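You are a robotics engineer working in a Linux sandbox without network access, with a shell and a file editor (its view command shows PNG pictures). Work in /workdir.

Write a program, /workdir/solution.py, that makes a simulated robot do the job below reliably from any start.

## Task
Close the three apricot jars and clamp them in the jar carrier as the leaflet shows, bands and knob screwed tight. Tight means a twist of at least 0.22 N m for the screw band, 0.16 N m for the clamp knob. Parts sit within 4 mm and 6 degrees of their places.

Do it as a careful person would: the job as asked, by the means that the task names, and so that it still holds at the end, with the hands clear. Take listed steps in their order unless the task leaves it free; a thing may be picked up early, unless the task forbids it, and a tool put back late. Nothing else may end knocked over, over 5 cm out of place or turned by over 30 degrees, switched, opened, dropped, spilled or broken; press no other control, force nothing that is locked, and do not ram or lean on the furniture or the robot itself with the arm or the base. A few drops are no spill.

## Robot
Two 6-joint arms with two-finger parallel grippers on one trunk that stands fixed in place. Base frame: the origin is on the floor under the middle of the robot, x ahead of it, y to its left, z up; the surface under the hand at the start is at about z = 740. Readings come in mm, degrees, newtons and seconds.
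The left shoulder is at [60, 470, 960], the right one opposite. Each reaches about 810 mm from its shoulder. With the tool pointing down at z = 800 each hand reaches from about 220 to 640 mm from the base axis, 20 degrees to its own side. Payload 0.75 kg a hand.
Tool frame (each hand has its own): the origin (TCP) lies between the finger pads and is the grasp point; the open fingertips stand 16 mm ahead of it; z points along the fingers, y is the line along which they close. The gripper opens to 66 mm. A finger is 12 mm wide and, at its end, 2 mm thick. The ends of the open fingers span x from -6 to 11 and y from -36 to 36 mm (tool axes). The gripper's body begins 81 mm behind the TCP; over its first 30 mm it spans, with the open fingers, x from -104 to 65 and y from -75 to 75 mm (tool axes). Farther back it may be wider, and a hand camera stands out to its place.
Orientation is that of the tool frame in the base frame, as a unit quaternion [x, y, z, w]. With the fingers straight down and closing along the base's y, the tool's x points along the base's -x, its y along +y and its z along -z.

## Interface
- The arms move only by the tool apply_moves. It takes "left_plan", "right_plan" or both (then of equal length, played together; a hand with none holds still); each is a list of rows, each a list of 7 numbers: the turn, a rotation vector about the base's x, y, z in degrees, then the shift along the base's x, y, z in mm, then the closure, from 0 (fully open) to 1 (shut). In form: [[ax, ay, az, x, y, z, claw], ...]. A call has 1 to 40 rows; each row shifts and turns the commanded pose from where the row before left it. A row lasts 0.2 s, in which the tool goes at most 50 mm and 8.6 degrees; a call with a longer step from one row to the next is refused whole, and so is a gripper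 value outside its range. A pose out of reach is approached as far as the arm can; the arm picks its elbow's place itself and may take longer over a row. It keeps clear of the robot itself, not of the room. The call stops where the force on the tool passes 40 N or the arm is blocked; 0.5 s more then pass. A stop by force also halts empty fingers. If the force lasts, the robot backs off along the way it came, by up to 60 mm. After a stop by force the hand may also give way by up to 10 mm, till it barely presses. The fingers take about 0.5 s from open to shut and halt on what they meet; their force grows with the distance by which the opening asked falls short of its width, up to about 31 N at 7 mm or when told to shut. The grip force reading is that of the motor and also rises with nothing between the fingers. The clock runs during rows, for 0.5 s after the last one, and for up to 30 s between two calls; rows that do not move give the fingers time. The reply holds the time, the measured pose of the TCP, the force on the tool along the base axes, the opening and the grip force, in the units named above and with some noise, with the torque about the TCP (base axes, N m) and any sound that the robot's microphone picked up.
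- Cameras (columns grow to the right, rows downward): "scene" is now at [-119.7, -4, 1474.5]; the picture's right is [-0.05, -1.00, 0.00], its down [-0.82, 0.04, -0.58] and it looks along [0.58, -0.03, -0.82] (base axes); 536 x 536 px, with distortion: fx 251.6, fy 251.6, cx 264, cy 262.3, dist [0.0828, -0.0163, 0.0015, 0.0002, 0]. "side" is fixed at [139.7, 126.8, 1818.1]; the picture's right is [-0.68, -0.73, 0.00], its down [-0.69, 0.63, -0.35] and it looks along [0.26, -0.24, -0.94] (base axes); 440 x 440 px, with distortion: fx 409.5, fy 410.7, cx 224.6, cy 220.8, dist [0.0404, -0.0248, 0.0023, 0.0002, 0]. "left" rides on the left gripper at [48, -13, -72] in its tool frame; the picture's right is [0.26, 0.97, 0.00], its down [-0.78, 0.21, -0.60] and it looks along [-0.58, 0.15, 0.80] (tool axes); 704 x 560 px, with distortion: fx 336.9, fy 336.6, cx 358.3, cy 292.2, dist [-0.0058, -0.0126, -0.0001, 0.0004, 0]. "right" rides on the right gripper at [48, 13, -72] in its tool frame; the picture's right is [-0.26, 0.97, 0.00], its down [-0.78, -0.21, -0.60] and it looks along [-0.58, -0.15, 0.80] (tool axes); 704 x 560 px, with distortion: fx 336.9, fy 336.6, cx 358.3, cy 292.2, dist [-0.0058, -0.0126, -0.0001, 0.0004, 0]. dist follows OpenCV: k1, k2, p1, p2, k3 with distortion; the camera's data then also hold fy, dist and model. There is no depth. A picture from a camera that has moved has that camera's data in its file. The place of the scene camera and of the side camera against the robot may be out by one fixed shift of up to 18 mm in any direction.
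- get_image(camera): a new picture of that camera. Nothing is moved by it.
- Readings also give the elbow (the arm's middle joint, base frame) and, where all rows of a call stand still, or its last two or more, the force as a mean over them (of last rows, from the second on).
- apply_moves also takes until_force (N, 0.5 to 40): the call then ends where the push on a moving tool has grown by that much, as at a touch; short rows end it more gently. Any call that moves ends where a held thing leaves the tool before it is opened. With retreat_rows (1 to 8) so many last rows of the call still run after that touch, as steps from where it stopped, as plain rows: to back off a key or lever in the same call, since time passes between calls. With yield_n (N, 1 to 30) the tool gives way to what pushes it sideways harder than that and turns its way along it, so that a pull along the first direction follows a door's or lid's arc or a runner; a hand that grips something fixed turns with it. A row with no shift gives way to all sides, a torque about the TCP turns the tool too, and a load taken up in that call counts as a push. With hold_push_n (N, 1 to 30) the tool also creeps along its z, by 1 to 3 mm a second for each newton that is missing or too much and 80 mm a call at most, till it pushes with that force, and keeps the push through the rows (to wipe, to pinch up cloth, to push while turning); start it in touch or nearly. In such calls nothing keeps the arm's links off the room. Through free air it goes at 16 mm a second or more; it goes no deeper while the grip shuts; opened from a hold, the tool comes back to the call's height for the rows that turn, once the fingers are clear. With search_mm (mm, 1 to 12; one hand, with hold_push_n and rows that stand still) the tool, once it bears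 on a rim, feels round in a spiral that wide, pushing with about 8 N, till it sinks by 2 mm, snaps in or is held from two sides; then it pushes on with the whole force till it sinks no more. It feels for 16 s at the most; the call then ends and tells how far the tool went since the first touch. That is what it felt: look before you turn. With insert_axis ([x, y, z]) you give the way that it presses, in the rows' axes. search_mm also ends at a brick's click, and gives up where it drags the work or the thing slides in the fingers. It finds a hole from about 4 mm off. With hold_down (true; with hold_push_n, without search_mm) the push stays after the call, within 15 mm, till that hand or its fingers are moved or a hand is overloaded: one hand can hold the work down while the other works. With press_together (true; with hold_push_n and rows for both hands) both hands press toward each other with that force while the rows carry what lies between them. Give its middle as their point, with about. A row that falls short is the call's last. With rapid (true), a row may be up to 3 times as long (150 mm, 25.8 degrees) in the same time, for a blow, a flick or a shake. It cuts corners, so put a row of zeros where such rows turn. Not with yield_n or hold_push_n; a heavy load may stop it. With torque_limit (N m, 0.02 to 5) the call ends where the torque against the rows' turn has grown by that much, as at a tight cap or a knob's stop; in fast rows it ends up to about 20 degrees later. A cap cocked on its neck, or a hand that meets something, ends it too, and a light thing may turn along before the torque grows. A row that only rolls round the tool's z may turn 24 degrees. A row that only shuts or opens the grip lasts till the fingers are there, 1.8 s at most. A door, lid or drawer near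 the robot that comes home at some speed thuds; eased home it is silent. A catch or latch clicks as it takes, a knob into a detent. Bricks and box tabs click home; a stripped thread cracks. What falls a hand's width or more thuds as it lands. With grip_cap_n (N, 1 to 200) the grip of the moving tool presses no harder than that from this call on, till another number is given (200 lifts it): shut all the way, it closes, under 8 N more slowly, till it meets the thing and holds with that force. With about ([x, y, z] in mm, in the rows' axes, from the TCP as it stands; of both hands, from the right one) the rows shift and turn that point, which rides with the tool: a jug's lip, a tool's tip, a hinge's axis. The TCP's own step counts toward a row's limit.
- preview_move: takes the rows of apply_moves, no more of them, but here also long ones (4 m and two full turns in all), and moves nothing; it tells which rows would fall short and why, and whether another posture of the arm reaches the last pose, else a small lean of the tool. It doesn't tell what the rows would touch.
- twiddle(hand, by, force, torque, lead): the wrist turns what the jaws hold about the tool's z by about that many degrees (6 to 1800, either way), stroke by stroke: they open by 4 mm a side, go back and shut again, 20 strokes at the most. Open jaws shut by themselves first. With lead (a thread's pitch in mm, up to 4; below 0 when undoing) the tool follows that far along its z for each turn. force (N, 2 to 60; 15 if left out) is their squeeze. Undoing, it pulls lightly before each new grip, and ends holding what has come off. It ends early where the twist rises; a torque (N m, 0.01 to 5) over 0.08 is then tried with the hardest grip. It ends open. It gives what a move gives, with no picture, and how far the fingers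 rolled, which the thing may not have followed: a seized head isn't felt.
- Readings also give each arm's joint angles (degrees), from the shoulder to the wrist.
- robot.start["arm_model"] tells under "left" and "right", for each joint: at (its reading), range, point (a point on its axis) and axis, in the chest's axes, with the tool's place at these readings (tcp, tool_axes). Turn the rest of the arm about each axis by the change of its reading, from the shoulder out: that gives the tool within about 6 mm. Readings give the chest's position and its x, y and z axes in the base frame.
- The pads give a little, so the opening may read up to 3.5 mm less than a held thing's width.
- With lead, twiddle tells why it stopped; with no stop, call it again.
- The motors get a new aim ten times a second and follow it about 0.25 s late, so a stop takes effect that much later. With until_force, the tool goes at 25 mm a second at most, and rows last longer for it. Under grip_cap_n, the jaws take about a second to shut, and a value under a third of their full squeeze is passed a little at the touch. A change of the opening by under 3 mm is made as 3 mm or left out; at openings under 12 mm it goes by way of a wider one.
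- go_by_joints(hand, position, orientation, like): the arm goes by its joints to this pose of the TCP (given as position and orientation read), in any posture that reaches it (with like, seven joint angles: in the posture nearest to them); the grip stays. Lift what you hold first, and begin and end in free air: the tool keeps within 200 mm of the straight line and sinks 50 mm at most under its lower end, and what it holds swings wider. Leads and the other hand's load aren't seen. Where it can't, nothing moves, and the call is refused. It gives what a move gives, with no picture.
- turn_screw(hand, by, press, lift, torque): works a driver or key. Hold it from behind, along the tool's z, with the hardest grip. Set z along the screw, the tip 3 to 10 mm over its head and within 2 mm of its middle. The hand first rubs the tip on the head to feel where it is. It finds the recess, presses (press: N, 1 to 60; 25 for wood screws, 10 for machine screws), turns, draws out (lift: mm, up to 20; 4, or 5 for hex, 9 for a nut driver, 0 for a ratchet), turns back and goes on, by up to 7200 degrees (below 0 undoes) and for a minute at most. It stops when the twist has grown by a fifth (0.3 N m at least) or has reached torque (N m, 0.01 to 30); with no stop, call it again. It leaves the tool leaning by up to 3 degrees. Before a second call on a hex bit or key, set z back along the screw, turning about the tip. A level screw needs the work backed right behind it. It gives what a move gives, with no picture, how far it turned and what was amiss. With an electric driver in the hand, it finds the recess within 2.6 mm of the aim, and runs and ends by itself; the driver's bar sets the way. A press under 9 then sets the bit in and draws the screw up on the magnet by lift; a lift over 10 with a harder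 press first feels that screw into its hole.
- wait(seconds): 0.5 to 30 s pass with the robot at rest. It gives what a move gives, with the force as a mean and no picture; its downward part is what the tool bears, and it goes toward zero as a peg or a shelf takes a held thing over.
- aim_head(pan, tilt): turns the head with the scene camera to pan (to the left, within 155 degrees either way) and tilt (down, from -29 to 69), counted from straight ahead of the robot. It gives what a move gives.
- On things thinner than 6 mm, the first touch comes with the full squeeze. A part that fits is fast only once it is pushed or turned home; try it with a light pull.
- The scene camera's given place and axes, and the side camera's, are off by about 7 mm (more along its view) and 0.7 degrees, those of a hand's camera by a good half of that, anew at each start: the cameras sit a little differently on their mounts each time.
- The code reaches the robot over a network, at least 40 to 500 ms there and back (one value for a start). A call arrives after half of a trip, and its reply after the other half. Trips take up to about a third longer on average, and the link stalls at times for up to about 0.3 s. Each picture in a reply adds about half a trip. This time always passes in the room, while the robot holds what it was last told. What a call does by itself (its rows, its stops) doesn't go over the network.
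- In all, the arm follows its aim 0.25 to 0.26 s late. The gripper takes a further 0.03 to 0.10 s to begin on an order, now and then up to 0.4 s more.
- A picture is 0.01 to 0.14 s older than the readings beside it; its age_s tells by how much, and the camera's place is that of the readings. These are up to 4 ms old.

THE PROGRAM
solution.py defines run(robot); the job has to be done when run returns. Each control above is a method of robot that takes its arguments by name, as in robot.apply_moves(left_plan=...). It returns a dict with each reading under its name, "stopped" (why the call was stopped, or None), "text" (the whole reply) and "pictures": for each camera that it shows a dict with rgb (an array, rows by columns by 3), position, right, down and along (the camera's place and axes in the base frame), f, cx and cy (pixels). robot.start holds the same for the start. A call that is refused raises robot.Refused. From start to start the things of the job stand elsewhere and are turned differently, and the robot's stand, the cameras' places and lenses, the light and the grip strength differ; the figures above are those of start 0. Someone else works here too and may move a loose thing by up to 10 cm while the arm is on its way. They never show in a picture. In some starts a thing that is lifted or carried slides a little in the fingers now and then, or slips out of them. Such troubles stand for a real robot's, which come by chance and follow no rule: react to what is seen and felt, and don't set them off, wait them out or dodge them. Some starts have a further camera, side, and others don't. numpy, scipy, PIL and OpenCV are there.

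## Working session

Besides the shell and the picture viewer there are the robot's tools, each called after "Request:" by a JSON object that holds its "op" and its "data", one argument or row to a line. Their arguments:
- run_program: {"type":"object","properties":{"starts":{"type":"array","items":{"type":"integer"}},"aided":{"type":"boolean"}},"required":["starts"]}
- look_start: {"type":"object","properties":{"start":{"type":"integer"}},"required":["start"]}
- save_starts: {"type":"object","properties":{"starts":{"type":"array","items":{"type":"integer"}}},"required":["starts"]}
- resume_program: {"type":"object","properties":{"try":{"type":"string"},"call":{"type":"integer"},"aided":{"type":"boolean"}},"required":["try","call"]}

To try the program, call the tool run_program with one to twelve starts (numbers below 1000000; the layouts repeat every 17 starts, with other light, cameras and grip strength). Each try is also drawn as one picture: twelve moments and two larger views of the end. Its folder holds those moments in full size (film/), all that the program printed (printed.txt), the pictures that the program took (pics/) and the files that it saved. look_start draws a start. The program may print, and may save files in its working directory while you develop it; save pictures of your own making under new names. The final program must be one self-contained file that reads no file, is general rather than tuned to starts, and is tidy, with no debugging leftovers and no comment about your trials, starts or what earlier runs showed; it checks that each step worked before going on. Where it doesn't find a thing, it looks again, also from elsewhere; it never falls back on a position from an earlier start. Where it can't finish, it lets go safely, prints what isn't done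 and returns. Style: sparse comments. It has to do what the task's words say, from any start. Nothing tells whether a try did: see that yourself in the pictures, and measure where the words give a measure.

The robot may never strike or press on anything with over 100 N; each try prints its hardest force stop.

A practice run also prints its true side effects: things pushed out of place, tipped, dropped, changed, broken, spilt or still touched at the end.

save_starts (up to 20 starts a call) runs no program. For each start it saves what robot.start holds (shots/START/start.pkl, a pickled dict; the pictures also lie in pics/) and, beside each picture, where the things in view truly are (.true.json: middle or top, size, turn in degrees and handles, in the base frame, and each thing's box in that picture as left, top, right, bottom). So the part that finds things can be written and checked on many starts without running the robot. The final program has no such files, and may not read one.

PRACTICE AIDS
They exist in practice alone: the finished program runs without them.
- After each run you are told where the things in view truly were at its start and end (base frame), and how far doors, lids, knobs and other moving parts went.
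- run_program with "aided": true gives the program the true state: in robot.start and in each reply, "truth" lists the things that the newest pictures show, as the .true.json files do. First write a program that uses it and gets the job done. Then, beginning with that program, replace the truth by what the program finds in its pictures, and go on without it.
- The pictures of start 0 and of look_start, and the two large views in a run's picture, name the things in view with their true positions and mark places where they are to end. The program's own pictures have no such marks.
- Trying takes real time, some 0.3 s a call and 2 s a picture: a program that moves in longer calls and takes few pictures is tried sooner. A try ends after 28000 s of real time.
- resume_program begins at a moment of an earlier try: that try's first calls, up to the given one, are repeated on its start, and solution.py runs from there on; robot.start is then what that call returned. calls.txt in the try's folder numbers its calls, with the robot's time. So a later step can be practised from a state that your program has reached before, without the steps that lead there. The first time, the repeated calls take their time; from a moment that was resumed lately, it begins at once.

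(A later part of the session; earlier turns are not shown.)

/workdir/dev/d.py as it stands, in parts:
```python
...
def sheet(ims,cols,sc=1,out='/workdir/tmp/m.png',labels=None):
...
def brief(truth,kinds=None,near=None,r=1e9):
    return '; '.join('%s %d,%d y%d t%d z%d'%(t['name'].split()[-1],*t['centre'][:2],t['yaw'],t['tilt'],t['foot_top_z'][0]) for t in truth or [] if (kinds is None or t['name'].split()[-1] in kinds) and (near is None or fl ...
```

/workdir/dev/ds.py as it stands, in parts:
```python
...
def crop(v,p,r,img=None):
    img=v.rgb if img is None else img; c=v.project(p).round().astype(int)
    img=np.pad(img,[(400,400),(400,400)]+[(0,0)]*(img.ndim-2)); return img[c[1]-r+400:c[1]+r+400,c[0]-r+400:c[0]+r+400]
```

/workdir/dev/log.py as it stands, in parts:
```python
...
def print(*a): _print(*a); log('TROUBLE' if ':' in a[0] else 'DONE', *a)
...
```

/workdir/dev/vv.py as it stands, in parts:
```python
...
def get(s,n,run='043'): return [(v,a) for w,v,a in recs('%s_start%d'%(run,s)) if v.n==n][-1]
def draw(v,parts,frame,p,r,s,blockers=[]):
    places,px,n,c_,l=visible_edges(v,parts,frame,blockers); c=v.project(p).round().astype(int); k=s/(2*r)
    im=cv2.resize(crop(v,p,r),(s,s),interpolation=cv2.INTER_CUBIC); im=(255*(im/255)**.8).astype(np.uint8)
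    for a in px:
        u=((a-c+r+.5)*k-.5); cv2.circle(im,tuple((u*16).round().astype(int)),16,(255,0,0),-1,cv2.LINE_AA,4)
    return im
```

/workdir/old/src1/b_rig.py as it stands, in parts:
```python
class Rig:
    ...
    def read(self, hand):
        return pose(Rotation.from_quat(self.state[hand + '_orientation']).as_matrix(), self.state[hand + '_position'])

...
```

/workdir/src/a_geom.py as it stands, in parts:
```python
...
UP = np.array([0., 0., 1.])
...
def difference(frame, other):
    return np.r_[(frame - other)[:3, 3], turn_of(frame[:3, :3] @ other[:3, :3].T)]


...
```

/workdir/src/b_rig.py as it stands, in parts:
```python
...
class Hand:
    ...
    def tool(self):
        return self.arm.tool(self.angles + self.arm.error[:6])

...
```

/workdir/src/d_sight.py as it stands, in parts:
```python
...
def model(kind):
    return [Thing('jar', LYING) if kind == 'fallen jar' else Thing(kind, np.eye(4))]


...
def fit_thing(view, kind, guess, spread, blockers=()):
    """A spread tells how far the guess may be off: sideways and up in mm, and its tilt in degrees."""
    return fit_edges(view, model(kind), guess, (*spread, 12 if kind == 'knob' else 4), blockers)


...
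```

```bash
cd /workdir; cat src/a_geom.py src/b_rig.py
```

```text
from collections import namedtuple
from functools import lru_cache

import cv2
import numpy as np
from scipy import ndimage
from scipy.optimize import least_squares
from scipy.spatial import cKDTree
from scipy.spatial.transform import Rotation

HANDS = ('left', 'right')
UP = np.array([0., 0., 1.])
TABLE = 740.

# In mm. grip is the TCP's height over the foot; bodies are upright cylinders (radius, height).
Shape = namedtuple('Shape', 'count radius height grip width opening bodies')
SHAPES = {
    'carrier': Shape(1, 88, 132, 120, 7.5, 28, [(88, 24), (5, 132)]),
    'jar': Shape(3, 28, 90, 66, 54.7, 66, [(28, 90)]),
    'fallen jar': Shape(3, 50, 56, 33, 54.7, 66, [(54, 56)]),
    'lid': Shape(3, 22.5, 13, 20, 43.9, 62, [(23, 13)]),
    'band': Shape(3, 27, 20, 20, 52.4, 66, [(27, 20)]),
    'star': Shape(1, 80, 16, 21, 22.3, 42, [(80, 3), (12, 16)]),
    'knob': Shape(1, 18, 28, 26, 34.3, 54, [(18, 28)]),
}
SEAT = {'jar': 8, 'lid': 92, 'band': 88, 'star': 108, 'knob': 124.5}    # the foot's height in the full carrier
HEAVY = {'carrier': 530, 'jar': 570, 'fallen jar': 570}    # how far an arm is best stretched with them
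WELL_OFFSET = 52.
Thing = namedtuple('Thing', 'kind frame')


def turn(vector):
    return Rotation.from_rotvec(vector, degrees=True).as_matrix()


def turn_of(matrix):
    return Rotation.from_matrix(matrix).as_rotvec(degrees=True)


def pose(rotation=np.eye(3), place=(0, 0, 0)):
    result = np.eye(4)
    result[:3, :3], result[:3, 3] = rotation, place
    return result


def shifted(frame, by):
    return pose(frame[:3, :3], frame[:3, 3] + by)


def raised(frame, height):
    return shifted(frame, UP * max(height - frame[2, 3], 0))


def difference(frame, other):
    return np.r_[(frame - other)[:3, 3], turn_of(frame[:3, :3] @ other[:3, :3].T)]


def apply(frame, points):
    return np.asarray(points, float) @ frame[:3, :3].T + frame[:3, 3]


def heading(angle):
    angle = np.radians(angle)
    return np.stack([np.cos(angle), np.sin(angle), 0 * angle], -1)


def box(*spans, step=6):
    grids = [np.linspace(low, high, int(np.ceil((high - low) / step)) + 1) for low, high in spans]
    return np.stack(np.meshgrid(*grids), -1).reshape(-1, 3)


def bearing(vector):
    return np.degrees(np.arctan2(vector[1], vector[0]))


def wrap(angle, period=360.):
    return (angle + period / 2) % period - period / 2


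def flat(vector):
    return np.linalg.norm(np.asarray(vector)[..., :2], axis=-1)


def upright(place, yaw=0.):
    return pose(turn(UP * yaw), place)


def yaw_of(frame):
    return bearing(frame[:3, 0])


def on_table(frame):
    return upright([*frame[:2, 3], TABLE], yaw_of(frame))


def tilt_of(frame):
    return np.degrees(np.arccos(min(frame[2, 2], 1)))


def gap(frame, other):
    return flat((frame - other)[:3, 3])


def downward(yaw, lean=0.):
    """Tool axes with the camera looking toward yaw and the fingers leaning that way."""
    return turn(UP * yaw) @ turn([0, 180 - lean, 0])


def carry_height(kind=None):
    return TABLE + {'carrier': 235, 'jar': 218}.get(kind, 190)


class Arm:
    """An arm's kinematics, with joint angles counted about +z and +y, and its calibrated errors."""

    def __init__(self, start, side):
        model = start['arm_model'][side]
        self.joints = [j for j, axis in enumerate(model['axis']) if any(axis)]
        at, limits, points, axes = (np.array(model[key], float)[self.joints]
                                    for key in ('at', 'range', 'point', 'axis'))
        self.signs = np.where([1, 0, 0, 1, 0, 1], np.sign(axes[0, 2]), 1)
        self.low, self.high = limits.T + np.outer([1, -1], [7, 1, 5, 7, 3, 7])
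        self.shoulder = points[1] + start['chest position']
        upper = points[2] - points[1]
        self.kink = bearing([upper[2], upper @ heading(at[0] * self.signs[0])]) - at[1]
        self.upper, self.fore, self.hand = map(np.linalg.norm, (upper, points[4] - points[2], model['tcp'] - points[4]))
        read = pose(Rotation.from_quat(start[side + '_orientation']).as_matrix(), start[side + '_position'])
        self.mount = np.linalg.inv(read) @ camera_pose(start['pictures'][side])
        self.error = np.zeros(12)

    def tool(self, angles):
        swing, lift, bend = angles[:3]
        forearm = Rotation.from_euler('ZY', [swing, lift + bend], degrees=True)
        axes = (forearm * Rotation.from_euler('ZYZ', angles[3:], degrees=True)).as_matrix()
        slope = np.radians(lift + self.kink)
        elbow = self.shoulder + self.upper * (np.sin(slope) * heading(swing) + np.cos(slope) * UP)
        return pose(axes, elbow + self.fore * forearm.apply(UP) + self.hand * axes[:, 2])

    def jacobian(self, angles):
        """The tool's shift and turn for a degree of each joint."""
        tool = self.tool(angles)
        return np.array([difference(self.tool(angles + nudge), tool) for nudge in .01 * np.eye(6)]).T / .01

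    def stretch(self, goal):
        return np.linalg.norm(goal[:3, 3] - self.hand * goal[:3, 2] - self.shoulder)

    def solve(self, goal, like=np.zeros(6)):
        wrist, span = goal[:3, 3] - self.hand * goal[:3, 2] - self.shoulder, self.stretch(goal)
        swing, slope = bearing(wrist), bearing([wrist[2], flat(wrist)])
        above, below = (np.degrees(np.arccos(np.clip((near ** 2 + span ** 2 - far ** 2) / (2 * near * span), -1, 1)))
                        for near, far in ((self.upper, self.fore), (self.fore, self.upper)))
        local = Rotation.from_euler('ZY', [swing, slope + below], degrees=True).as_matrix().T @ goal[:3, :3]
        twist = like[3] + wrap(bearing(local[:, 2]) - like[3], 180)
        local = turn(-UP * twist) @ local
        return np.array([swing, slope - above - self.kink, above + below + self.kink, twist,
                         bearing([local[2, 2], local[0, 2]]), bearing([local[1, 1], local[1, 0]])])

    def reaches(self, goal, like=np.zeros(6), limit=590):
        angles = self.solve(goal, like)
        return self.stretch(goal) < limit and np.all((self.low < angles) & (angles < self.high))

    def camera(self, angles, read, error=None):
        """The true pose of the hand's camera, from the pose that is read."""
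        error = self.error if error is None else error
        bend = self.tool(angles + error[:6]) @ np.linalg.inv(self.tool(angles))
        return bend @ read @ pose(turn(error[6:9]), error[9:])


def camera_pose(picture):
    axes = np.array([picture['right'], picture['down'], picture['along']], float).T
    return pose(Rotation.from_matrix(axes).as_matrix(), picture['position'])


class View:
    """A picture with its lens and the pose of its camera."""

    def __init__(self, picture):
        self.rgb = np.asarray(picture['rgb'])
        self.read = self.pose = camera_pose(picture)
        self.lens = np.array([[picture['f'], 0, picture['cx']],
                              [0, picture.get('fy', picture['f']), picture['cy']], [0, 0, 1.]])
        self.dist = np.array(picture.get('dist', np.zeros(5)), float)

    def project(self, points, frame=None):
        frame = self.pose if frame is None else frame
        local = (np.asarray(points, float) - frame[:3, 3]) @ frame[:3, :3]
        x, y = np.moveaxis(np.clip(local[..., :2] / np.maximum(local[..., 2:], 1), -1.6, 1.6), -1, 0)
        k1, k2, p1, p2, k3 = self.dist
        r = x * x + y * y
        gain = 1 + r * (k1 + r * (k2 + r * k3))
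        bent = np.stack([x * gain + 2 * p1 * x * y + p2 * (r + 2 * x * x),
                         y * gain + 2 * p2 * x * y + p1 * (r + 2 * y * y)], -1)
        return bent * np.diag(self.lens)[:2] + self.lens[:2, 2]

    def on_plane(self, pixels, z):
        rays = cv2.undistortPoints(np.asarray(pixels, float).reshape(-1, 1, 2), self.lens, self.dist)[:, 0]
        rays = np.c_[rays, np.ones(len(rays))] @ self.pose[:3, :3].T
        return self.pose[:3, 3] + rays * ((z - self.pose[2, 3]) / np.minimum(rays[:, 2:], -1e-3))


STIFFNESS = np.array([.75, 4.6, 4., 1.36, .65, .18])    # N m a degree
ROLL = np.eye(6)[5]
EMPTY = 3    # shut fingers that are less far apart hold nothing


class Trouble(Exception):
    """A step did not work."""


class Stopped(Trouble):
    """A move ended early."""


class Link:
    """The robot and its newest readings."""

    def __init__(self, robot):
        self.robot, self.state = robot, robot.start

    def call(self, name, **arguments):
        try:
            self.state = getattr(self.robot, name)(**arguments)
        except self.robot.Refused as refusal:
            raise Trouble(f'{name} was refused: {refusal}') from None
        return self.state

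    def look(self, camera):
        return View(self.robot.get_image(camera=camera)['pictures'][camera])


class Hand:
    """An arm that is moved and read in true coordinates.

    Its soft joints come to rest short of their command, by an amount that depends on the way
    they last turned. The command is tracked here and leads each joint by that amount.
    """

    def __init__(self, link, side):
        self.link, self.side = link, side
        self.arm = Arm(link.state, side)
        self.claw = 0.
        self.command = self.angles
        self.sag = np.zeros(6)
        self.load = None    # the thing held, with its frame in the tool's
        self.parked, self.unsure = False, False

    def reading(self, name):
        return np.array(self.link.state[f'{self.side}_{name}'])

    @property
    def angles(self):
        read = pose(Rotation.from_quat(self.reading('orientation')).as_matrix(), self.reading('position'))
        angles = self.reading('joint angles')[self.arm.joints] * self.arm.signs
        weighted = np.r_[self.arm.jacobian(angles), np.eye(6)]
        miss = np.r_[difference(read, self.arm.tool(angles)), np.zeros(6)]
        return angles + np.linalg.lstsq(weighted, miss, rcond=None)[0]

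    @property
    def tool(self):
        return self.arm.tool(self.angles + self.arm.error[:6])

    @property
    def width(self):
        return float(self.reading('gripper_width'))

    @property
    def twist(self):
        return -float(self.reading('moment') @ self.tool[:3, 2])

    @property
    def cruise(self):
        """The height at which the hand and its load pass over everything."""
        if not self.load:
            return carry_height()
        kind, grip = self.load
        return carry_height(kind) + max(-self.tool[2, :3] @ grip[:3, 3] - SHAPES[kind].grip, 0)

    @property
    def speed(self):
        return 35. if not self.load else 15. if self.load.kind == 'carrier' else 25.

    def look(self):
        view, arm = self.link.look(self.side), self.arm
        view.side, view.width = self.side, self.width
        view.angles = self.reading('joint angles')[arm.joints] * arm.signs
        return self.placed(view)

    def placed(self, view):
        """The view with the true poses of its camera and the tool."""
        arm = self.arm
        view.pose = arm.camera(view.angles, view.read)
        view.tool = view.pose @ np.linalg.inv(arm.mount @ pose(turn(arm.error[6:9]), arm.error[9:]))
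        return view

    def lag(self, angles, way):
        """How far the command leads joints that turn down (-1), stand (0) or turn up (1)."""
        lever = np.sin(np.radians([angles[1] + self.arm.kink, angles[1] + angles[2]])) @ [.76, .52]
        middle = np.array([0, -.1 - 1.08 * lever, -.47, 0, 0, 0]) + self.sag
        return middle + way * np.array([.12, .1 + .78 * lever, .39, .18, .17, .19])

    def learn(self, rates, wanted):
        self.sag = np.clip(self.sag + rates * np.clip(wanted - self.angles, -.8, .8), -1.2, 1.2)

    def send(self, commands, rest=1, **options):
        rows, last = [], self.arm.tool(self.command)
        for command in commands:
            aim = self.arm.tool(command)
            step = np.r_[turn_of(aim[:3, :3] @ last[:3, :3].T), (aim - last)[:3, 3]]
            count = int(max(np.linalg.norm(step[:3]) / 8.4, np.linalg.norm(step[3:]) / 48)) + 1
            rows += [[*map(float, step / count), self.claw]] * count
            last, self.command = aim, command
        rows += [[0.] * 6 + [self.claw]] * rest
        self.parked = False
        for first in range(0, len(rows), 40):
            reply = self.link.call('apply_moves', **{self.side + '_plan': rows[first:first + 40]}, **options)
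            if reply['stopped'] or 'out of reach' in reply['text']:
                self.command = self.angles + self.lag(self.angles, 0) + ROLL * self.twist / STIFFNESS
                self.unsure = True
                if not reply['stopped']:
                    return
                raise Stopped(f'the {self.side} arm was {reply["stopped"].split(";")[0]}')

    def path(self, start, goal, speed):
        """True joint angles along an arc about the shoulder, with a gentle start and end."""
        arm = self.arm
        end = arm.solve(goal, start)
        ends = np.array([arm.tool(start)[:3, 3], goal[:3, 3]]) - arm.shoulder
        polar = np.c_[bearing(ends.T), flat(ends), ends[:, 2]]
        count = int(max(np.linalg.norm(ends[1] - ends[0]) / speed, np.abs(end - start).max() / 6)) + 1
        singular = start[4] * end[4] < 0 or min(abs(start[4]), abs(end[4])) < 12    # the wrist is about straight
        for part in np.arange(1, count + 1) / count:
            part = (part + part * part * (3 - 2 * part)) / 2
            like, (azimuth, radius, height) = start + part * (end - start), polar[0] + part * (polar[1] - polar[0])
            between = pose(arm.tool(like)[:3, :3], arm.shoulder + radius * heading(azimuth) + height * UP)
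            yield like if singular or arm.stretch(between) > 597 else arm.solve(between, like)

    def move(self, *goals, speed=35., free=True):
        offsets, commands, way = self.arm.error[:6], [], np.zeros(6)
        last = self.angles + offsets
        for goal in goals:
            if not self.arm.reaches(goal, last, 599):
                raise Trouble(f'the {self.side} arm does not reach {goal[:3, 3].round()}')
            for angles in self.path(last, goal, speed):
                way = np.where(np.abs(angles - last) > .03, np.sign(angles - last), way)
                commands.append(angles - offsets + self.lag(angles, way))
                last = angles
        self.send(commands)
        if free:
            self.learn(.5 * np.abs(way), last - offsets)

    def nudge(self, goal, free=True):
        """A small step; shoulder and elbow, which stick, are left standing where the other joints will do."""
        start = self.angles
        angles = start + self.arm.error[:6]
        weights = np.array([1, 1, .5, 1.2, 1.2, .5])
        jacobian = weights[:, None] * self.arm.jacobian(angles)
        miss, options = weights * difference(goal, self.arm.tool(angles)), []
        for shoulder, elbow in ((0, 0), (1, 0), (1, 1)):
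            step = np.linalg.lstsq(jacobian * [1, shoulder, elbow, 1, 1, 1], miss, rcond=.015)[0]
            options.append((np.sum((jacobian @ step - miss) ** 2) + .3 * shoulder + .5 * elbow, list(step)))
        step = np.array(min(options)[1])
        way = np.sign(step) * (np.abs(step) > .03)
        self.send([start + part * step + self.lag(angles, way) for part in (.1, .4, .7, 1)])
        if free:
            self.learn(.25 * np.abs(way), start + step)

    def miss(self, goal):
        return difference(goal, self.tool)

    def settle(self, goal, side=.5, height=1.5, angle=.7):
        for count in range(12):
            miss = self.miss(goal)
            if flat(miss) < side and abs(miss[2]) < height and np.linalg.norm(miss[3:]) < angle:
                return
            if np.abs(miss).max() < 6:
                self.nudge(goal)
            elif count < 4:
                self.move(goal, speed=12.)
        if np.abs(self.miss(goal)).max() > 4:
            raise Trouble(f'the {self.side} hand does not get to its place')

    def lower(self, goal):
        """Small steps down until the goal or a touch; tells how high above the goal it ended."""
        stalls = 0
        while stalls < 2 and (height := -self.miss(goal)[2]) > .7:
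            try:
                self.nudge(shifted(goal, UP * (max(height - 3.5, -1) - 2.5 * stalls)), free=False)
            except Stopped:
                if self.width < EMPTY:
                    raise
            stalls = stalls + 1 if height + self.miss(goal)[2] < .7 else 0
        return -self.miss(goal)[2]

    def wiggle(self):
        start = self.bearing_down(4)
        self.send([start + ROLL * angle for angle in (0, 6, 0, -6, 0)])

    def highest(self, goal, height):
        """The goal raised to the height, or as near to it as the arm reaches."""
        while height > goal[2, 3] and not self.arm.reaches(raised(goal, height), self.angles, 596):
            height -= 3
        return raised(goal, height)

    def over(self, goal):
        return self.highest(goal, self.cruise)

    def rise(self):
        if self.tool[2, 3] < self.cruise - 15:
            first = self.highest(self.tool, min(self.tool[2, 3] + 25, self.cruise))
            self.move(first, self.over(self.tool), speed=self.speed * .7)
        if self.unsure:
            self.jump(shifted(self.tool, 3 * UP), self.angles)

    def travel(self, goal):
        """Up, across and down to the goal."""
        self.rise()
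        self.move(self.over(goal), goal, speed=self.speed)

    def park(self):
        if not self.parked:
            self.rise()
            self.jump(pose(downward(0), [290, .92 * self.arm.shoulder[1], TABLE + 270]))
            self.parked = True

    def jump(self, goal, like=np.zeros(6), halvings=2):
        """Goes by the joints, which also tells what the command is."""
        angles = self.arm.solve(goal, like) - self.arm.error[:6]
        self.sag[:] = 0
        command = angles + self.lag(angles, np.sign(angles - self.angles) * (np.abs(angles - self.angles) > .1))
        aim = self.arm.tool(command)
        try:
            self.link.call('go_by_joints', hand=self.side, position=aim[:3, 3].tolist(),
                           orientation=Rotation.from_matrix(aim[:3, :3]).as_quat().tolist(),
                           like=np.insert(command * self.arm.signs, 2, 0).tolist())
        except Trouble:
            if not halvings:
                raise
            halfway = (self.angles + angles) / 2
            self.jump(raised(self.arm.tool(halfway), max(goal[2, 3], self.tool[2, 3])), halfway, halvings - 1)
            return self.jump(goal, like, halvings - 1)
        self.command, self.parked, self.unsure = command, False, False

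    def bearing_down(self, force):
        """The command that holds the arm where it is and pushes straight down."""
        angles = self.angles
        torques = -force * np.degrees(self.arm.jacobian(angles)[2]) / 1000
        return angles + torques / STIFFNESS + self.lag(angles, np.sign(torques) * (np.abs(torques) > .1))

    def roll(self, angle, start, step=8., **options):
        count = int(abs(angle) / step) + 1
        self.send([start + ROLL * angle * (k + 1) / count for k in range(count)], **options)

    def grip(self, opening=0.):
        self.claw = float(np.clip(1 - opening / 66, 0, 1))
        self.send([], rest=4)
        return self.width

    def release(self, opening):
        """Takes the strain off the arm, so that it does not spring away, and opens."""
        self.send([self.bearing_down(0)])
        self.load = None
        self.grip(opening)
```

```bash
cd /workdir; cat src/c_dots.py src/e_plan.py; cat dev/vv.py; cat dev/wrap.py
```

```text
WELLS = WELL_OFFSET * heading(np.array([0., 120, 240]))
DOTS = np.vstack([well + np.vstack([np.zeros(3), 10 * heading(np.arange(30., 360, 60)),
                                    20 * heading(np.arange(0., 360, 30))]) for well in WELLS])


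def dark_spots(view):
    grey = cv2.GaussianBlur(view.rgb.astype(np.float32).mean(2), (0, 0), .7)
    around = cv2.morphologyEx(grey, cv2.MORPH_CLOSE, cv2.getStructuringElement(cv2.MORPH_ELLIPSE, (17, 17)))
    depth = (around - grey) / (around + 8)
    weight = np.maximum(depth - np.maximum(.15, .55 * cv2.dilate(depth, np.ones((7, 7)))), 0)
    count, labels, stats, _ = cv2.connectedComponentsWithStats((weight > 0).astype(np.uint8), connectivity=4)
    width, height, area = stats[:, 2:].T
    round_ones = np.flatnonzero((area >= 4) & (area < 250) & (area > .45 * width * height)
                                & (np.maximum(width, height) < 3 * np.minimum(width, height)))
    return np.array(ndimage.center_of_mass(weight, labels, round_ones)).reshape(-1, 2)[:, ::-1]


def match_dots(view, middle):
    """The dots in the floors of the wells: their numbers and pixels, and the carrier's pose as this view gives it."""
    pixels = dark_spots(view)
    if len(pixels) < 25:
        return None
    spots = view.on_plane(pixels, TABLE + SEAT['jar'])[:, :2]
    near = flat(spots - middle[:2]) < 150
    pixels, spots = pixels[near], spots[near]
    gaps = flat(spots[:, None] - spots)
    votes = 2 * (np.abs(gaps - 10) < 1.5).sum(1) + (np.abs(gaps - 20) < 2).sum(1) - 2 * (np.abs(gaps - 16) < 2).sum(1)
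    centres = spots[np.argsort(-votes)[:8]] @ [1, 1j]
    model, tree, best = DOTS[:, :2] @ [1, 1j], cKDTree(spots), []
    for first in centres:
        for second in centres:
            scale = (second - first) / (model[19] - model[0])
            if not .85 < abs(scale) < 1.15:
                continue
            guess = first + scale * (model - model[0])
            guess = np.c_[guess.real, guess.imag]
            for slack in (3.5, 2.5, 1.):
                apart, nearest = tree.query(guess)
                found = np.flatnonzero(apart < slack)
                warp = cv2.findHomography(DOTS[found, :2], spots[nearest[found]])[0] if len(found) >= 20 else None
                if warp is None:
                    break
                guess = cv2.perspectiveTransform(DOTS[None, :, :2], warp)[0]
            else:
                if len(found) > len(best) and np.bincount(found // 19, minlength=3).min() >= 3:
                    best, seen, wells = found, pixels[nearest[found]], guess[::19]
    if len(best) < 28:
        return None
    return best, seen, upright([*wells.mean(0), TABLE], bearing(wells[0] - wells.mean(0)))


ERROR_SPREAD = np.array([1, .4, .4, 2.5, 1.5, 1.5, .6, .6, .6, 4, 4, 4.])


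def calibrate(arms, sightings):
    """Fits the arms' errors and the carrier's poses to all dots seen; sightings are grouped by where it stood."""
    def misses(x):
        errors = dict(zip(HANDS, x[:24].reshape(2, 12)))
        result = [x[:24] / np.tile(ERROR_SPREAD, 2)]
        for group, (px, py, yaw) in zip(sightings, x[24:].reshape(-1, 3)):
            for view, numbers, pixels, seen in group:
                frame = upright([px, py, TABLE + SEAT['jar']], yaw + 120 * round((yaw_of(seen) - yaw) / 120))
                camera = arms[view.side].camera(view.angles, view.read, errors[view.side])
                result.append((view.project(apply(frame, DOTS[numbers]), camera) - pixels).ravel() / .6)
        return np.concatenate(result)

    stands = [[*group[0][3][:2, 3], yaw_of(group[0][3])] for group in sightings]
    first = np.r_[arms['left'].error, arms['right'].error, np.ravel(stands)]
    fit = least_squares(misses, first, loss='soft_l1', f_scale=2., x_scale='jac', max_nfev=30)
    if np.quantile(np.abs(fit.fun[24:]), .98) > 3:
        raise Trouble('the carrier moved while it was measured')
    arms['left'].error, arms['right'].error = fit.x[:24].reshape(2, 12)
    return upright([*fit.x[-3:-1], TABLE], fit.x[-1])


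def gripper(opening):
    """Points of the fingers, the rail, the cameras and the wrist in the tool's frame."""
    fingers = finger(opening, np.arange(-74., 17, 6)).reshape(-1, 3)
    return np.vstack([fingers, fingers * [1, -1, 1], box((-24, 19), (-75, 75), (-100, -75), step=12),
                      box((20, 64), (-24, 24), (-93, -71), step=12), box((-117, -38), (-21, 21), (-141, -97), step=16),
                      box((-38, 30), (-37, 37), (-225, -100), step=24)])


def clearance(points, things):
    """The least distance of the points from the robot's base and the things, and the nearest thing."""
    least, nearest = np.maximum(points[:, 0] - BASE[0], points[:, 2] - BASE[1]).min(), None
    for thing in things:
        local = points - thing.frame[:3, 3]
        for radius, height in SHAPES[thing.kind].bodies:
            out, over = flat(local) - radius, local[:, 2] - height
            distance = (np.hypot(np.maximum(out, 0), np.maximum(over, 0)) + np.minimum(np.maximum(out, over), 0)).min()
            if distance < least:
                least, nearest = distance, thing
    return least, nearest


def grasp_pose(kind, foot, yaw, lean):
    axes = downward(yaw, lean)
    low = apply(pose(axes), finger(0, np.array([16.])).reshape(-1, 3))[:, 2].min()
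    place = foot + UP * (SHAPES[kind].grip - 8) - 8 * axes[:, 2]
    return raised(pose(axes, place), foot[2] + SHAPES[kind].grip - 17 - low if kind != 'jar' else 0)


def hover_pose(kind, grasp):
    shape = SHAPES[kind]
    return shifted(grasp, grasp[:3, 2] * max(shape.height - shape.grip + 38, 48) / grasp[2, 2])


def lean_of(grip):
    """How far the fingers lean when the thing that they hold stands upright."""
    return bearing(-grip[[2, 0], 2])


def holding_pose(grip, foot, yaw, lean=0.):
    """The tool's pose that stands a thing, held with this grip, upright on its foot."""
    axes = downward(yaw, lean)
    axes = turn(np.degrees(np.cross(axes @ grip[:3, 2], UP))) @ axes
    return pose(axes, foot - axes @ grip[:3, 3])


class Grasp(namedtuple('Grasp', 'score room blocker hand yaw lean')):
    def over(self, thing):
        return grasp_pose(thing.kind, thing.frame[:3, 3], self.yaw, self.lean)


def approaches(thing, straight, leans):
    """Yaws and leans from which a thing can be taken, and what each costs."""
    if thing.kind == 'fallen jar':    # fingers that lean toward its bottom can stand it up
        return [(yaw_of(thing.frame) + flip, lean, abs(lean + 30) / 20 + 12 * (flip > 0 or lean >= 0))
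                for flip in (0, 180) for lean in (-42, -30, -17, 0, 20, 35, 48, 58)]
    return [(straight + swing, lean, abs(swing) * (.1 if lean else .015) + abs(lean) * .05 + 4 * (lean != 0))
            for lean in leans for swing in (range(-135, 136, 15) if lean < 20 else (0, -20, 20, -40, 40))]


def grasp_options(hand, thing, others, leans):
    arm, foot, points = hand.arm, thing.frame[:3, 3], gripper(SHAPES[thing.kind].opening)
    for yaw, lean, cost in approaches(thing, bearing(foot - arm.shoulder), leans):
        grasp = grasp_pose(thing.kind, foot, yaw, lean)
        stops = [grasp, hover_pose(thing.kind, grasp), raised(grasp, carry_height(thing.kind) - 60 * (lean > 55))]
        if all(arm.reaches(stop) and abs(arm.solve(stop)[3]) < 70 for stop in stops):
            room, blocker = clearance(np.vstack([apply(stop, points) for stop in stops[:2]]), others)
            cost += arm.stretch(grasp) / 200 + .3 * max(arm.stretch(stops[2]) - HEAVY.get(thing.kind, 600), 0)
            yield Grasp(min(room, 14) - cost, room, blocker, hand, yaw, lean)


def best_grasp(hands, thing, others, leans=(-28, -15, 0, 15, 25, 35, 42, 48, 52)):
    options = [option for hand in hands for option in grasp_options(hand, thing, others, leans)]
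    if not options:
        raise Trouble(f'the {thing.kind} is out of reach')
    return max(options, key=lambda option: option.score)


def free_spot(hand, thing, swing, lean, others, avoid):
    """A place on the table where the thing can be set down and taken again from straight above."""
    shape, shoulder, best = SHAPES[thing.kind], hand.arm.shoulder, (-np.inf, None)
    points = gripper(shape.opening)
    for spot in box((270, 600), (-520, 520), (TABLE, TABLE), step=25):
        grasp = grasp_pose(thing.kind, spot, bearing(spot - shoulder) + swing, lean)
        if not 300 < flat(spot - shoulder) < 525 - 2 * swing or in_zones(spot, shape.radius + 15, avoid):
            continue
        if not hand.arm.reaches(grasp) or not hand.arm.reaches(raised(grasp, carry_height(thing.kind))):
            continue
        room = min(70, *(flat(frame[:3, 3] - spot) - SHAPES[kind].radius - shape.radius for kind, frame in others))
        score = min(room, 3 * clearance(apply(grasp, points), others)[0]) - flat(spot - thing.frame[:3, 3]) / 25
        if room > 15 and score > best[0]:
            best = score, spot
    if best[0] < 0:
        raise Trouble(f'there is no room to set the {thing.kind} down')
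    return best[1]


def in_zones(place, radius, zones):
    return any(flat(place - middle) < radius + size for middle, size in zones)


def viewpoints(arm, middle, count=7):
    """Poses that show the place from several sides and distances, with the wrist turned differently."""
    dice = np.random.default_rng(1)
    for roll in np.linspace(-80, 80, count):
        for _ in range(300):
            yaw, lean, side, spin, ahead, beside, distance = dice.uniform(
                [-15, -25, -12, -20, -.58, -.1, 240], [15, 25, 12, 20, -.2, .1, 330])
            axes = downward(bearing(middle - arm.shoulder) + yaw, lean) @ turn([side, 0, 0]) @ turn(UP * (roll + spin))
            sight = axes @ [ahead, beside, .8] / np.linalg.norm([ahead, beside, .8])
            goal = pose(axes, middle - distance * sight - axes @ arm.mount[:3, 3])
            if goal[2, 3] > carry_height() - 10 and goal[0, 3] > BASE[0] + 50 and sight[2] < -.65 and arm.reaches(goal):
                yield goal
                break
exec(open('/workdir/dev/ds.py').read())
import re
def get(s,n,run='043'): return [(v,a) for w,v,a in recs('%s_start%d'%(run,s)) if v.n==n][-1]
def draw(v,parts,frame,p,r,s,blockers=[]):
    places,px,n,c_,l=visible_edges(v,parts,frame,blockers); c=v.project(p).round().astype(int); k=s/(2*r)
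    im=cv2.resize(crop(v,p,r),(s,s),interpolation=cv2.INTER_CUBIC); im=(255*(im/255)**.8).astype(np.uint8)
    for a in px:
        u=((a-c+r+.5)*k-.5); cv2.circle(im,tuple((u*16).round().astype(int)),16,(255,0,0),-1,cv2.LINE_AA,4)
    return im
_spot, _measure, _mc, _fc = spot, measure, measure_carrier, find_carrier
def _fmt(things): return ' '.join('%s(%d,%d)' % (t.kind[0], *t.frame[:2, 3]) for t in things)
def spot(views, known):
    for v in views: record(v, 'spot', known)
    r = _spot(views, known)
    if len(views) > 1: log('stock', _fmt(r))
    return r
def measure(view, kind, guess, spread):
    record(view, 'measure', kind, guess, spread, False); f = _measure(view, kind, guess, spread)
    d = None if f is None else difference(f, guess)
    if f is None: log('NONE', kind, view.tag, np.array(view.scores) * 100)
    else: log('m', kind, view.tag.replace('/find_in_carrier', ''), d, np.array([view.best, view.scores[1]]) * 100)
    return f
def measure_carrier(view, guess, fitted, load=None):
    record(view, 'carrier', guess, fitted, load); f = _mc(view, guess, fitted, load)
    if f is None: log('NONE carrier', view.tag, view.scores[0])
    else: log('c', view.tag, difference(f, guess), round(view.scores[0] * 100))
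    return f
def find_carrier(views, fitted, yaw):
    try: f = _fc(views, fitted, yaw)
    except Trouble:
        for v in views: record(v, 'find')
        raise
    log('found', f[:2, 3], round(yaw_of(f)), np.array([v.top for v in views if getattr(v, 'top', 0)]) * 100); return f
_ml = measure_load
def measure_load(view, load):
    g = view.tool @ load.frame; record(view, 'measure', load.kind, g, (3, 3, 3), True); r = _ml(view, load)
    if r is None: log('NONE', load.kind, view.tag, np.array(view.scores) * 100, 'w', view.width)
    else: log('m', load.kind, view.tag.replace('/regard', '').replace('/check_grip', ''), difference(view.tool @ r.frame, g), np.array([view.best, 1]) * 100)
    return r
```

```bash
cd /workdir; grep -n -E "#1(4[5-9]|5[0-9]|6[0-9]) |TROUBLE|NONE" runs/046_start30/out.txt | cut -c1-200 | head -70; cat dev/ds.py; cat dev/log.py; cat dev/hook.py
```

```text
31:376 #64 NONE fallen jar shift/pick/grab [24.3  0. ]
32:376 #64 TROUBLE setting on jar 3: the fallen jar is not where it was
36:464 #80 NONE fallen jar shift/pick/grab [28.6  0. ]
37:464 #80 TROUBLE setting on jar 3: the fallen jar is not where it was
101:896 #145 c fit/find_in_carrier/inspect [ 0.3  0.7 -0.2  0.   0.2 -0.1] 84
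102:896 #145 m lid fit/inspect [ 0.4  1.4 -1.7 -0.9 -0.4  0. ] [ 98.4 100. ]
103:896 #145 sits lid [ 0.4  1.4 -1.7 -0.9 -0.4  0. ] 
104:907 #147 m band fit/pick/grab [-0.4 -0.6 -0.3 -0.   0.  -0. ] [ 99.2 100. ]
105:919 #148 m band pick [-0.2 -0.2  0.1 -0.4  0.1 -0. ] [100. 100.]
106:925 #149 c fit/put_on/offer [ 0.1 -0.  -0.3 -0.2  0.2  0.1] 86
107:926 #150 m band offer [-0.4  0.  -0.   0.   1.1 -0. ] [100. 100.]
108:928 #151 m band offer [ 0.1  0.  -0.1 -0.1 -0.3 -0. ] [100. 100.]
109:955 #152 c fit/find_in_carrier/inspect [ 0.2 -0.3 -0.3 -0.   0.1 -0.1] 88
110:955 #152 NONE band fit/find_in_carrier/inspect [41.7  0. ]
111:955 #152 sits band None BAD
112:955 #152 TROUBLE setting on band 2: the band does not sit in its place
113:1003 #166 found [304.7   1.4] 1 [[72.2 71.8 70.8]]
114:1003 #166 stock s(650,317) k(531,-359) b(544,-223)
115:1003 #166 setting on band 2 call 596
116:1019 #167 c fit/find_in_carrier/inspect [-0.2 -0.6 -0.2 -0.3  0.2 -0.5] 86
117:1019 #167 m lid fit/inspect [-1.1 -0.2 -1.8 -1.  -0.4  0. ] [100. 100.]
118:1019 #167 sits lid [-1.1 -0.2 -1.8 -1.  -0.4  0. ] 
119:1028 #169 m band fit/pick/grab [ 0.  -0.2 -0.4 -0.  -0.  -0. ] [100. 100.]
128:1080 #174 TROUBLE setting on band 3: no band was found
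132:1129 #188 TROUBLE setting on band 3: no band was found
136:1186 #202 TROUBLE setting on band 3: no band was found
140:1243 #216 TROUBLE setting on band 3: no band was found
144:1301 #230 TROUBLE setting on band 3: no band was found
148:1359 #244 TROUBLE setting on band 3: no band was found
149:1373 #244 TROUBLE Not done: setting on band 3, tightening band 1, tightening band 2, tightening band 3, setting on the star, setting on the knob, tightening the knob
exec(open('/workdir/dev/d.py').read())
FULL=['041_start%d'%s for s in (0,3,5,8,9,10,12,14)]+['035_start1','035_start11','032_start2']
PART=['041_start%d'%s for s in (4,7,13,16)]+['040_start6','036_start15']
_C={}
def recs(r):
    if r not in _C: _C[r]=load(f'/workdir/runs/{r}/shots.pkl')
    return _C[r]
def pick(what=None,kind=None,tag='',runs=FULL,held=None):
    for r in runs:
        for w,v,a in recs(r):
            if (what is None or w==what) and tag in v.tag and (kind is None or a[0]==kind) and (held is None or a[3]==held):
                v.run=r.split('start')[1]; yield v,a
def first(it,k=0):
    d={}
    for v,a in it: d.setdefault(v.run,[]).append((v,a))
    return [x[min(k,len(x)-1)] for x in d.values()]
def crop(v,p,r,img=None):
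    img=v.rgb if img is None else img; c=v.project(p).round().astype(int)
    img=np.pad(img,[(400,400),(400,400)]+[(0,0)]*(img.ndim-2)); return img[c[1]-r+400:c[1]+r+400,c[0]-r+400:c[0]+r+400]


import pickle, traceback, sys, time
np.set_printoptions(precision=1, suppress=True, linewidth=200)
OUT = open('out.txt', 'w'); SH = open('shots.pkl', 'wb'); G = {'n': 0, 'c': 0}
def log(*a):
    _print('%.0f #%d' % (G['link'].state['time_s'], G['n']), *a, file=OUT, flush=True)
_print = print
def print(*a): _print(*a); log('TROUBLE' if ':' in a[0] else 'DONE', *a)
def mark(job, name):
    log(name, 'call', G['c'])
    pickle.dump(dict(name=name, things=[tuple(t) for t in job.things], carrier=job.carrier, fitted=job.fitted, start=G['start'],
        hands={s: (h.arm.error, h.claw, h.command, h.sag, h.parked) for s, h in job.hands.items()}), open('state_%d.pkl' % G['c'], 'wb'))
_call = Link.call
def _counted(self, name, **a):
    if self.state['time_s'] > globals().get('CAP', 2500) and 'RESUME' not in globals(): raise RuntimeError('time cap')
    G['c'] += 1
    try: r = _call(self, name, **a)
    except Trouble as t: log('refused', str(t)[:120]); raise
    if 'out of reach' in r['text'] and not r['stopped']: log('short', '/'.join(f.name for f in traceback.extract_stack()[-6:-2]), r['text'].split('out of reach')[1][:110].split('\n')[0])
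    if 'thud' in r['text'] or 'crack' in r['text']: log('SOUND', [l for l in r['text'].split('\n') if 'thud' in l or 'crack' in l][0][:120])
    f = max(np.linalg.norm(r[s + '_contact_force']) for s in HANDS)
    if f > 30 or r['stopped'] and 'torque' not in r['stopped']: log('force', round(f), '/'.join(f.name for f in traceback.extract_stack()[-6:-2]), (r['stopped'] or '')[:90])
    return r
Link.call = _counted
_settle = Hand.settle
def _logged(self, goal, *a):
    c = G['c']; _settle(self, goal, *a)
    if G['c'] - c >= 12: log('unsettled', self.side[0], traceback.extract_stack()[-2].name, self.miss(goal), 'sag', self.sag)
Hand.settle = _logged
def as_things(truth):
    out = []
    for t in truth or []:
        k = t['name'].split()[-1]
        if k not in SHAPES: continue
        p = np.array(t['centre'], float) - UP * SHAPES[k].height / 2; y = t['yaw'] + 90
        if k == 'star': p = p - 16.1 * heading(y)
        out.append(Thing(k, upright(p, y)))
    return out
_li = Link.__init__
def _init(self, robot):
    _li(self, robot); G['link'] = self
    if 'RESUME' in globals(): self.state = RESUME['start']
    G['start'] = {k: v for k, v in self.state.items() if k != 'pictures'}
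    G['start']['pictures'] = {c: {k: v for k, v in p.items() if k != 'rgb'} for c, p in self.state['pictures'].items()}
_ji = Job.__init__; _steps = Job.steps
def _jinit(self, robot):
    _ji(self, robot); G['job'] = self
    if 'RESUME' in globals():
        self.link.state = robot.start; r = RESUME; G['c'] = r['call']
        self.things = [Thing(*t) for t in r['things']]; self.carrier = r['carrier']; self.fitted = r['fitted']; self.sightings = [None]
        for s, h in self.hands.items(): h.arm.error, h.claw, h.command, h.sag, h.parked = r['hands'][s]
def _rest(self):
    S = list(_steps(self))
    S = [(n, (lambda *a, n=n, f=f: (mark(self, n), f(*a))), a) for n, f, a in S]
    return S[[s[0] for s in S].index(RESUME['name']):][:RESUME.get('count', 99)] if 'RESUME' in globals() else S[:globals().get('STEPS', 99)]
_seated, _stroke, _send, _st = Job.is_seated, Job.stroke, Hand.send, Job.start_thread
def _is_seated(self, frame, kind, well, over=0):
    r = _seated(self, frame, kind, well, over); log('sits' if traceback.extract_stack()[-2].name == 'fit' else 'sits2', kind, None if frame is None else difference(frame, self.seat(kind, well)), '' if r else 'BAD'); return r
def _stroke2(self, hand, thread, running):
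    G['tw'] = []; base = np.median(running); d, t = _stroke(self, hand, thread, running); log('stroke', round(d), *[round(x - base, 2) for x in G.pop('tw')]); return d, t
def _send2(self, *a, **k):
    z = self.tool[2, 3]
    try: _send(self, *a, **k)
    finally:
        if 'tw' in G: G['tw'].append(self.twist)
    if traceback.extract_stack()[-2].name == 'start_thread': log('pull', round(self.tool[2, 3] - z, 1))
Job.is_seated, Job.stroke, Hand.send = _is_seated, _stroke2, _send2
Job.__init__ = _jinit; Job.steps = _rest
Link.__init__ = _init
def _look(self, camera):
    r = self.robot.get_image(camera=camera); v = View(r['pictures'][camera]); v.truth = r.get('truth'); G['n'] += 1; G['c'] += 1; v.n = G['n']
    v.tag = '/'.join(f.name for f in traceback.extract_stack()[-5:-2] if f.name not in ('run', '_run', '<module>'))
    return v
Link.look = _look
def record(view, what, *args):
    d = {k: x for k, x in view.__dict__.items() if k in ('read', 'pose', 'tool', 'lens', 'dist', 'side', 'width', 'angles', 'truth', 'n', 'tag')}
    if not hasattr(view, 'saved'): d['png'] = cv2.imencode('.jpg', view.rgb[..., ::-1], [cv2.IMWRITE_JPEG_QUALITY, 97, cv2.IMWRITE_JPEG_SAMPLING_FACTOR, cv2.IMWRITE_JPEG_SAMPLING_FACTOR_444])[1]; view.saved = True
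    pickle.dump((what, d, [[tuple(t) for t in a] if isinstance(a, list) else tuple(a) if isinstance(a, Thing) else a for a in args]), SH); SH.flush()
_cal = calibrate
def calibrate(arms, s):
    r = _cal(arms, s); log('cal', [len(g) for g in s], r[:2, 3], round(yaw_of(r), 1)); G['err'] = [a.error for a in arms.values()]; return r
_run = run
def run(robot):
    try: _run(robot)
    except Exception: log('CAP' if 'time cap' in traceback.format_exc() else traceback.format_exc()[-900:])
    import resource; log('end', 'cpu %.0f' % time.process_time(), 'MB', resource.getrusage(0).ru_maxrss // 1000)
_fe, _sh, _sp0 = fit_edges, share, spot
def fit_edges(view, *a, **k):
    f, s = _fe(view, *a, **k); view.scores = (s, 0); view.best = max(s, getattr(view, 'best', 0)); view.top = sorted(getattr(view, 'top', []) + [s] * (a[2] == (4, 2, 0, 2)))[::-1][:3]; return f, s
def share(view, layer, *a, **k):
    c = _sh(view, layer, *a, **k)
    if layer != 'table': view.scores = (view.scores[0], c)
    return c
```

```bash
cd /workdir; cat dev/d.py; sed -n 119,128p runs/046_start30/out.txt | cut -c1-200; cat > tmp/a.py <<'E'
exec(open('/workdir/dev/vv.py').read())
v,a=get(30,152,'046')
print(a)
print(brief(v.truth,['band','lid']))
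kind,guess,spread,_=a
f,s=fit_thing(v,kind,guess,spread); print(difference(f,guess),s)
ims=[cv2.resize(v.rgb,(503,400))[:400,:400], cv2.resize(crop(v,guess[:3,3]+10*UP,90),(400,400)), draw(v,model(kind),f,guess[:3,3]+10*UP,90,400)]
cv2.imwrite('tmp/m.png',np.hstack(ims)[...,::-1])
E
python tmp/a.py
```

```text
import pickle,json,glob,sys,time
for f in ('a_geom','b_rig','c_dots','d_sight','e_plan'): exec(open(f'/workdir/src/{f}.py').read())
exec(open('/workdir/dev/hook.py').read())
_refine=EdgeFit.refine
np.set_printoptions(precision=1, suppress=True, linewidth=200)
def V(d): v=View.__new__(View); v.__dict__.update(d); return v
def layout(n):
    T={}
    for f in glob.glob(f'/workdir/shots/{n}/pics/*.true.json'):
        j=json.load(open(f)); j=j if isinstance(j,list) else j['things']
        for t in j: T[(t['name'],tuple(t['centre']))]=t
    return list(T.values())
def as_things(truth):
    out=[]
    for t in truth:
        k=t['name'].split()[-1]
        if k not in SHAPES: continue
        p=np.array(t['centre'],float)-UP*SHAPES[k].height/2; y=t['yaw']+90
        if k=='star': p=p-16.1*heading(y)
        out.append(Thing(k,upright(p,y)))
    return out
def sheet(ims,cols,sc=1,out='/workdir/tmp/m.png',labels=None):
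    ims=[cv2.resize(np.ascontiguousarray(i),None,fx=sc,fy=sc,interpolation=cv2.INTER_AREA if sc<1 else cv2.INTER_LINEAR) for i in ims]
    H=max(i.shape[0] for i in ims);W=max(i.shape[1] for i in ims); o=np.zeros(((len(ims)+cols-1)//cols*H,cols*W,3),np.uint8)
    for k,i in enumerate(ims):
        if i.ndim==2: i=np.dstack([i]*3)
        i=np.ascontiguousarray(np.clip(i,0,255).astype(np.uint8))
        if labels: cv2.putText(i,str(labels[k]),(3,13),0,.45,(255,255,0),1)
        o[k//cols*H:k//cols*H+i.shape[0],k%cols*W:k%cols*W+i.shape[1]]=i
    cv2.imwrite(out,o[...,::-1])
def load(run):
    f=open(glob.glob(f'/workdir/runs/{run:03d}_*/shots.pkl')[0] if isinstance(run,int) else run,'rb'); out=[]; pics={}
    while True:
        try: what,d,args=pickle.load(f)
        except Exception: break
        if 'png' in d: pics[d['n']]=d.pop('png')
        v=Lazy.__new__(Lazy); v.__dict__.update(d); v.png=pics[d['n']]; out.append((what,v,args))
    return out
class Lazy(View):
    def __getattr__(self,k):
        if k!='rgb': raise AttributeError(k)
        self.rgb=cv2.imdecode(self.png,1)[...,::-1].copy(); return self.rgb
def brief(truth,kinds=None,near=None,r=1e9):
    return '; '.join('%s %d,%d y%d t%d z%d'%(t['name'].split()[-1],*t['centre'][:2],t['yaw'],t['tilt'],t['foot_top_z'][0]) for t in truth or [] if (kinds is None or t['name'].split()[-1] in kinds) and (near is None or flat(np.array(t['centre'][:2])-near[:2])<r))
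1028 #169 m band fit/pick/grab [ 0.  -0.2 -0.4 -0.  -0.  -0. ] [100. 100.]
1045 #170 m band pick [-0.4 -0.4  0.5 -0.1  0.2  0. ] [100. 100.]
1050 #171 c fit/put_on/offer [ 0.  -0.  -0.6  0.   0.  -0.2] 85
1051 #172 m band offer [-0.2  0.   0.1  0.2  0.6  0. ] [100. 100.]
1053 #173 m band offer [ 0.   0.  -0.  -0.1 -0.1  0. ] [ 96.7 100. ]
1080 #174 c fit/find_in_carrier/inspect [-0.1 -0.1 -0.2 -0.   0.1 -0.1] 85
1080 #174 m band fit/inspect [-0.5 -0.  -0.3  0.5  0.1 -0. ] [98.5 85. ]
1080 #174 sits band [-0.5 -0.   5.7  0.5  0.1 -0. ] 
1080 #174 setting on band 3 call 637
1080 #174 TROUBLE setting on band 3: no band was found
['band', array([[  1. ,  -0. ,   0. , 278.2],
       [  0. ,   1. ,   0. ,  45.6],
       [  0. ,   0. ,   1. , 834. ],
       [  0. ,   0. ,   0. ,   1. ]]), (2.5, 2.5, 2), False]
lid 353,3 y-121 t0 z832; lid 277,-41 y-40 t0 z832; lid 273,48 y-95 t0 z832; band 353,4 y-14 t0 z834; band 546,-218 y-178 t0 z740; band 227,154 y-32 t90 z731
[ 4.6 -6.2 -1.2  0.5  0.2  0. ] 0.39993314749653186
```

View /workdir/tmp/m.png

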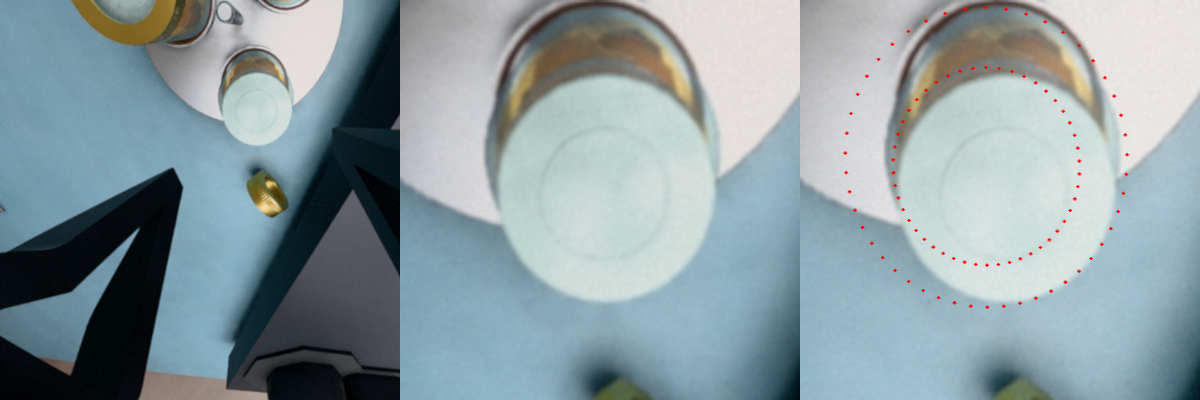

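```bash
cd /workdir; ls runs/046_start30; grep -n "" runs/046_start30/calls.txt | awk -F'[ :]+' '1' | sed -n 535,570p | cut -c1-220
```

```text
calls.txt
film
film.png
out.txt
pics
printed.txt
shots.pkl
solution.py
state_0.pkl
state_146.pkl
state_186.pkl
state_226.pkl
state_266.pkl
state_308.pkl
state_346.pkl
state_377.pkl
state_435.pkl
state_493.pkl
state_524.pkl
state_596.pkl
state_637.pkl
state_671.pkl
state_705.pkl
state_739.pkl
state_773.pkl
state_807.pkl
535:535 912.3 s apply_moves
536:536 913.9 s apply_moves
537:537 915.6 s apply_moves
538:538 918.7 s apply_moves
539:539 918.8 s get_image
540:540 924.9 s apply_moves
541:541 925.1 s get_image
542:542 926.5 s apply_moves
543:543 926.7 s get_image
544:544 928.5 s apply_moves
545:545 928.7 s get_image
546:546 930.6 s apply_moves
547:547 932.2 s apply_moves
548:548 933.9 s apply_moves
549:549 935.6 s apply_moves
550:550 937.3 s apply_moves
551:551 939.0 s apply_moves
552:552 940.7 s apply_moves
553:553 942.3 s apply_moves
554:554 944.0 s apply_moves
555:555 945.7 s apply_moves
556:556 947.3 s apply_moves
557:557 948.4 s apply_moves
558:558 950.1 s apply_moves
559:559 951.9 s apply_moves
560:560 953.4 s apply_moves
561:561 954.7 s apply_moves
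562:562 954.9 s get_image
563:563 956.2 s apply_moves
564:564 957.6 s apply_moves
565:565 960.1 s go_by_joints
566:566 961.6 s apply_moves
567:567 963.5 s apply_moves
568:568 963.6 s get_image
569:569 966.2 s apply_moves
570:570 966.5 s get_image
```

```bash
cd /workdir; cat > tmp/a.py <<'E'
exec(open('/workdir/dev/vv.py').read())
ims=[]
for n in (148,149,150,151,152):
    v,a=get(30,n,'046'); print(n,v.side,v.width,v.tool[:3,3],brief(v.truth,['band','lid']))
    ims.append(v.rgb)
sheet(ims[2:],3,.6)
E
python tmp/a.py; cat runs/046_start30/printed.txt | head -20; ls runs/046_start30/film runs/046_start30/pics | head -30
```

```text
148 right 52.8 [408.2 -97.3 929.8] lid 353,3 y-121 t0 z832; lid 277,-41 y-40 t0 z832; lid 274,49 y-95 t0 z832; band 353,4 y-14 t0 z834; band 546,-218 y-178 t0 z740; band 407,-92 y100 t0 z911
149 right 52.8 [278.3  50.2 929.6] lid 353,3 y-121 t0 z832; lid 277,-41 y-40 t0 z832; lid 274,49 y-95 t0 z832; band 353,4 y-14 t0 z834; band 546,-218 y-178 t0 z740; band 274,52 y-127 t1 z911
150 right 52.8 [278.3  48.7 911.3] lid 353,3 y-121 t0 z832; lid 277,-41 y-40 t0 z832; lid 274,49 y-95 t0 z832; band 353,4 y-14 t0 z834; band 546,-218 y-178 t0 z740; band 274,51 y-127 t0 z892
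151 right 52.8 [279.8  48.7 871.8] lid 353,3 y-121 t0 z832; lid 277,-41 y-40 t0 z832; lid 274,49 y-95 t0 z832; band 353,4 y-14 t0 z834; band 546,-218 y-178 t0 z740; band 276,51 y-127 t1 z852
152 right 64.8 [278.1  48.7 930.4] lid 353,3 y-121 t0 z832; lid 277,-41 y-40 t0 z832; lid 273,48 y-95 t0 z832; band 353,4 y-14 t0 z834; band 546,-218 y-178 t0 z740; band 227,154 y-32 t90 z731
setting on jar 3: the fallen jar is not where it was
setting on jar 3: the fallen jar is not where it was
setting on band 2: the band does not sit in its place
setting on band 3: no band was found
setting on band 3: no band was found
setting on band 3: no band was found
setting on band 3: no band was found
setting on band 3: no band was found
setting on band 3: no band was found
Not done: setting on band 3, tightening band 1, tightening band 2, tightening band 3, setting on the star, setting on the knob, tightening the knob
runs/046_start30/film:
00_0s.png
01_35s.png
02_94s.png
03_138s.png
04_216s.png
05_305s.png
06_473s.png
07_658s.png
08_814s.png
09_952s.png
10_1175s.png
11_1373s.png

runs/046_start30/pics:
000_left.json
000_left.png
000_right.json
000_right.png
000_scene.json
000_scene.png
000_side.json
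000_side.png
005_left.json
005_left.png
007_left.json
007_left.png
010_left.json
010_left.png
012_left.json
```

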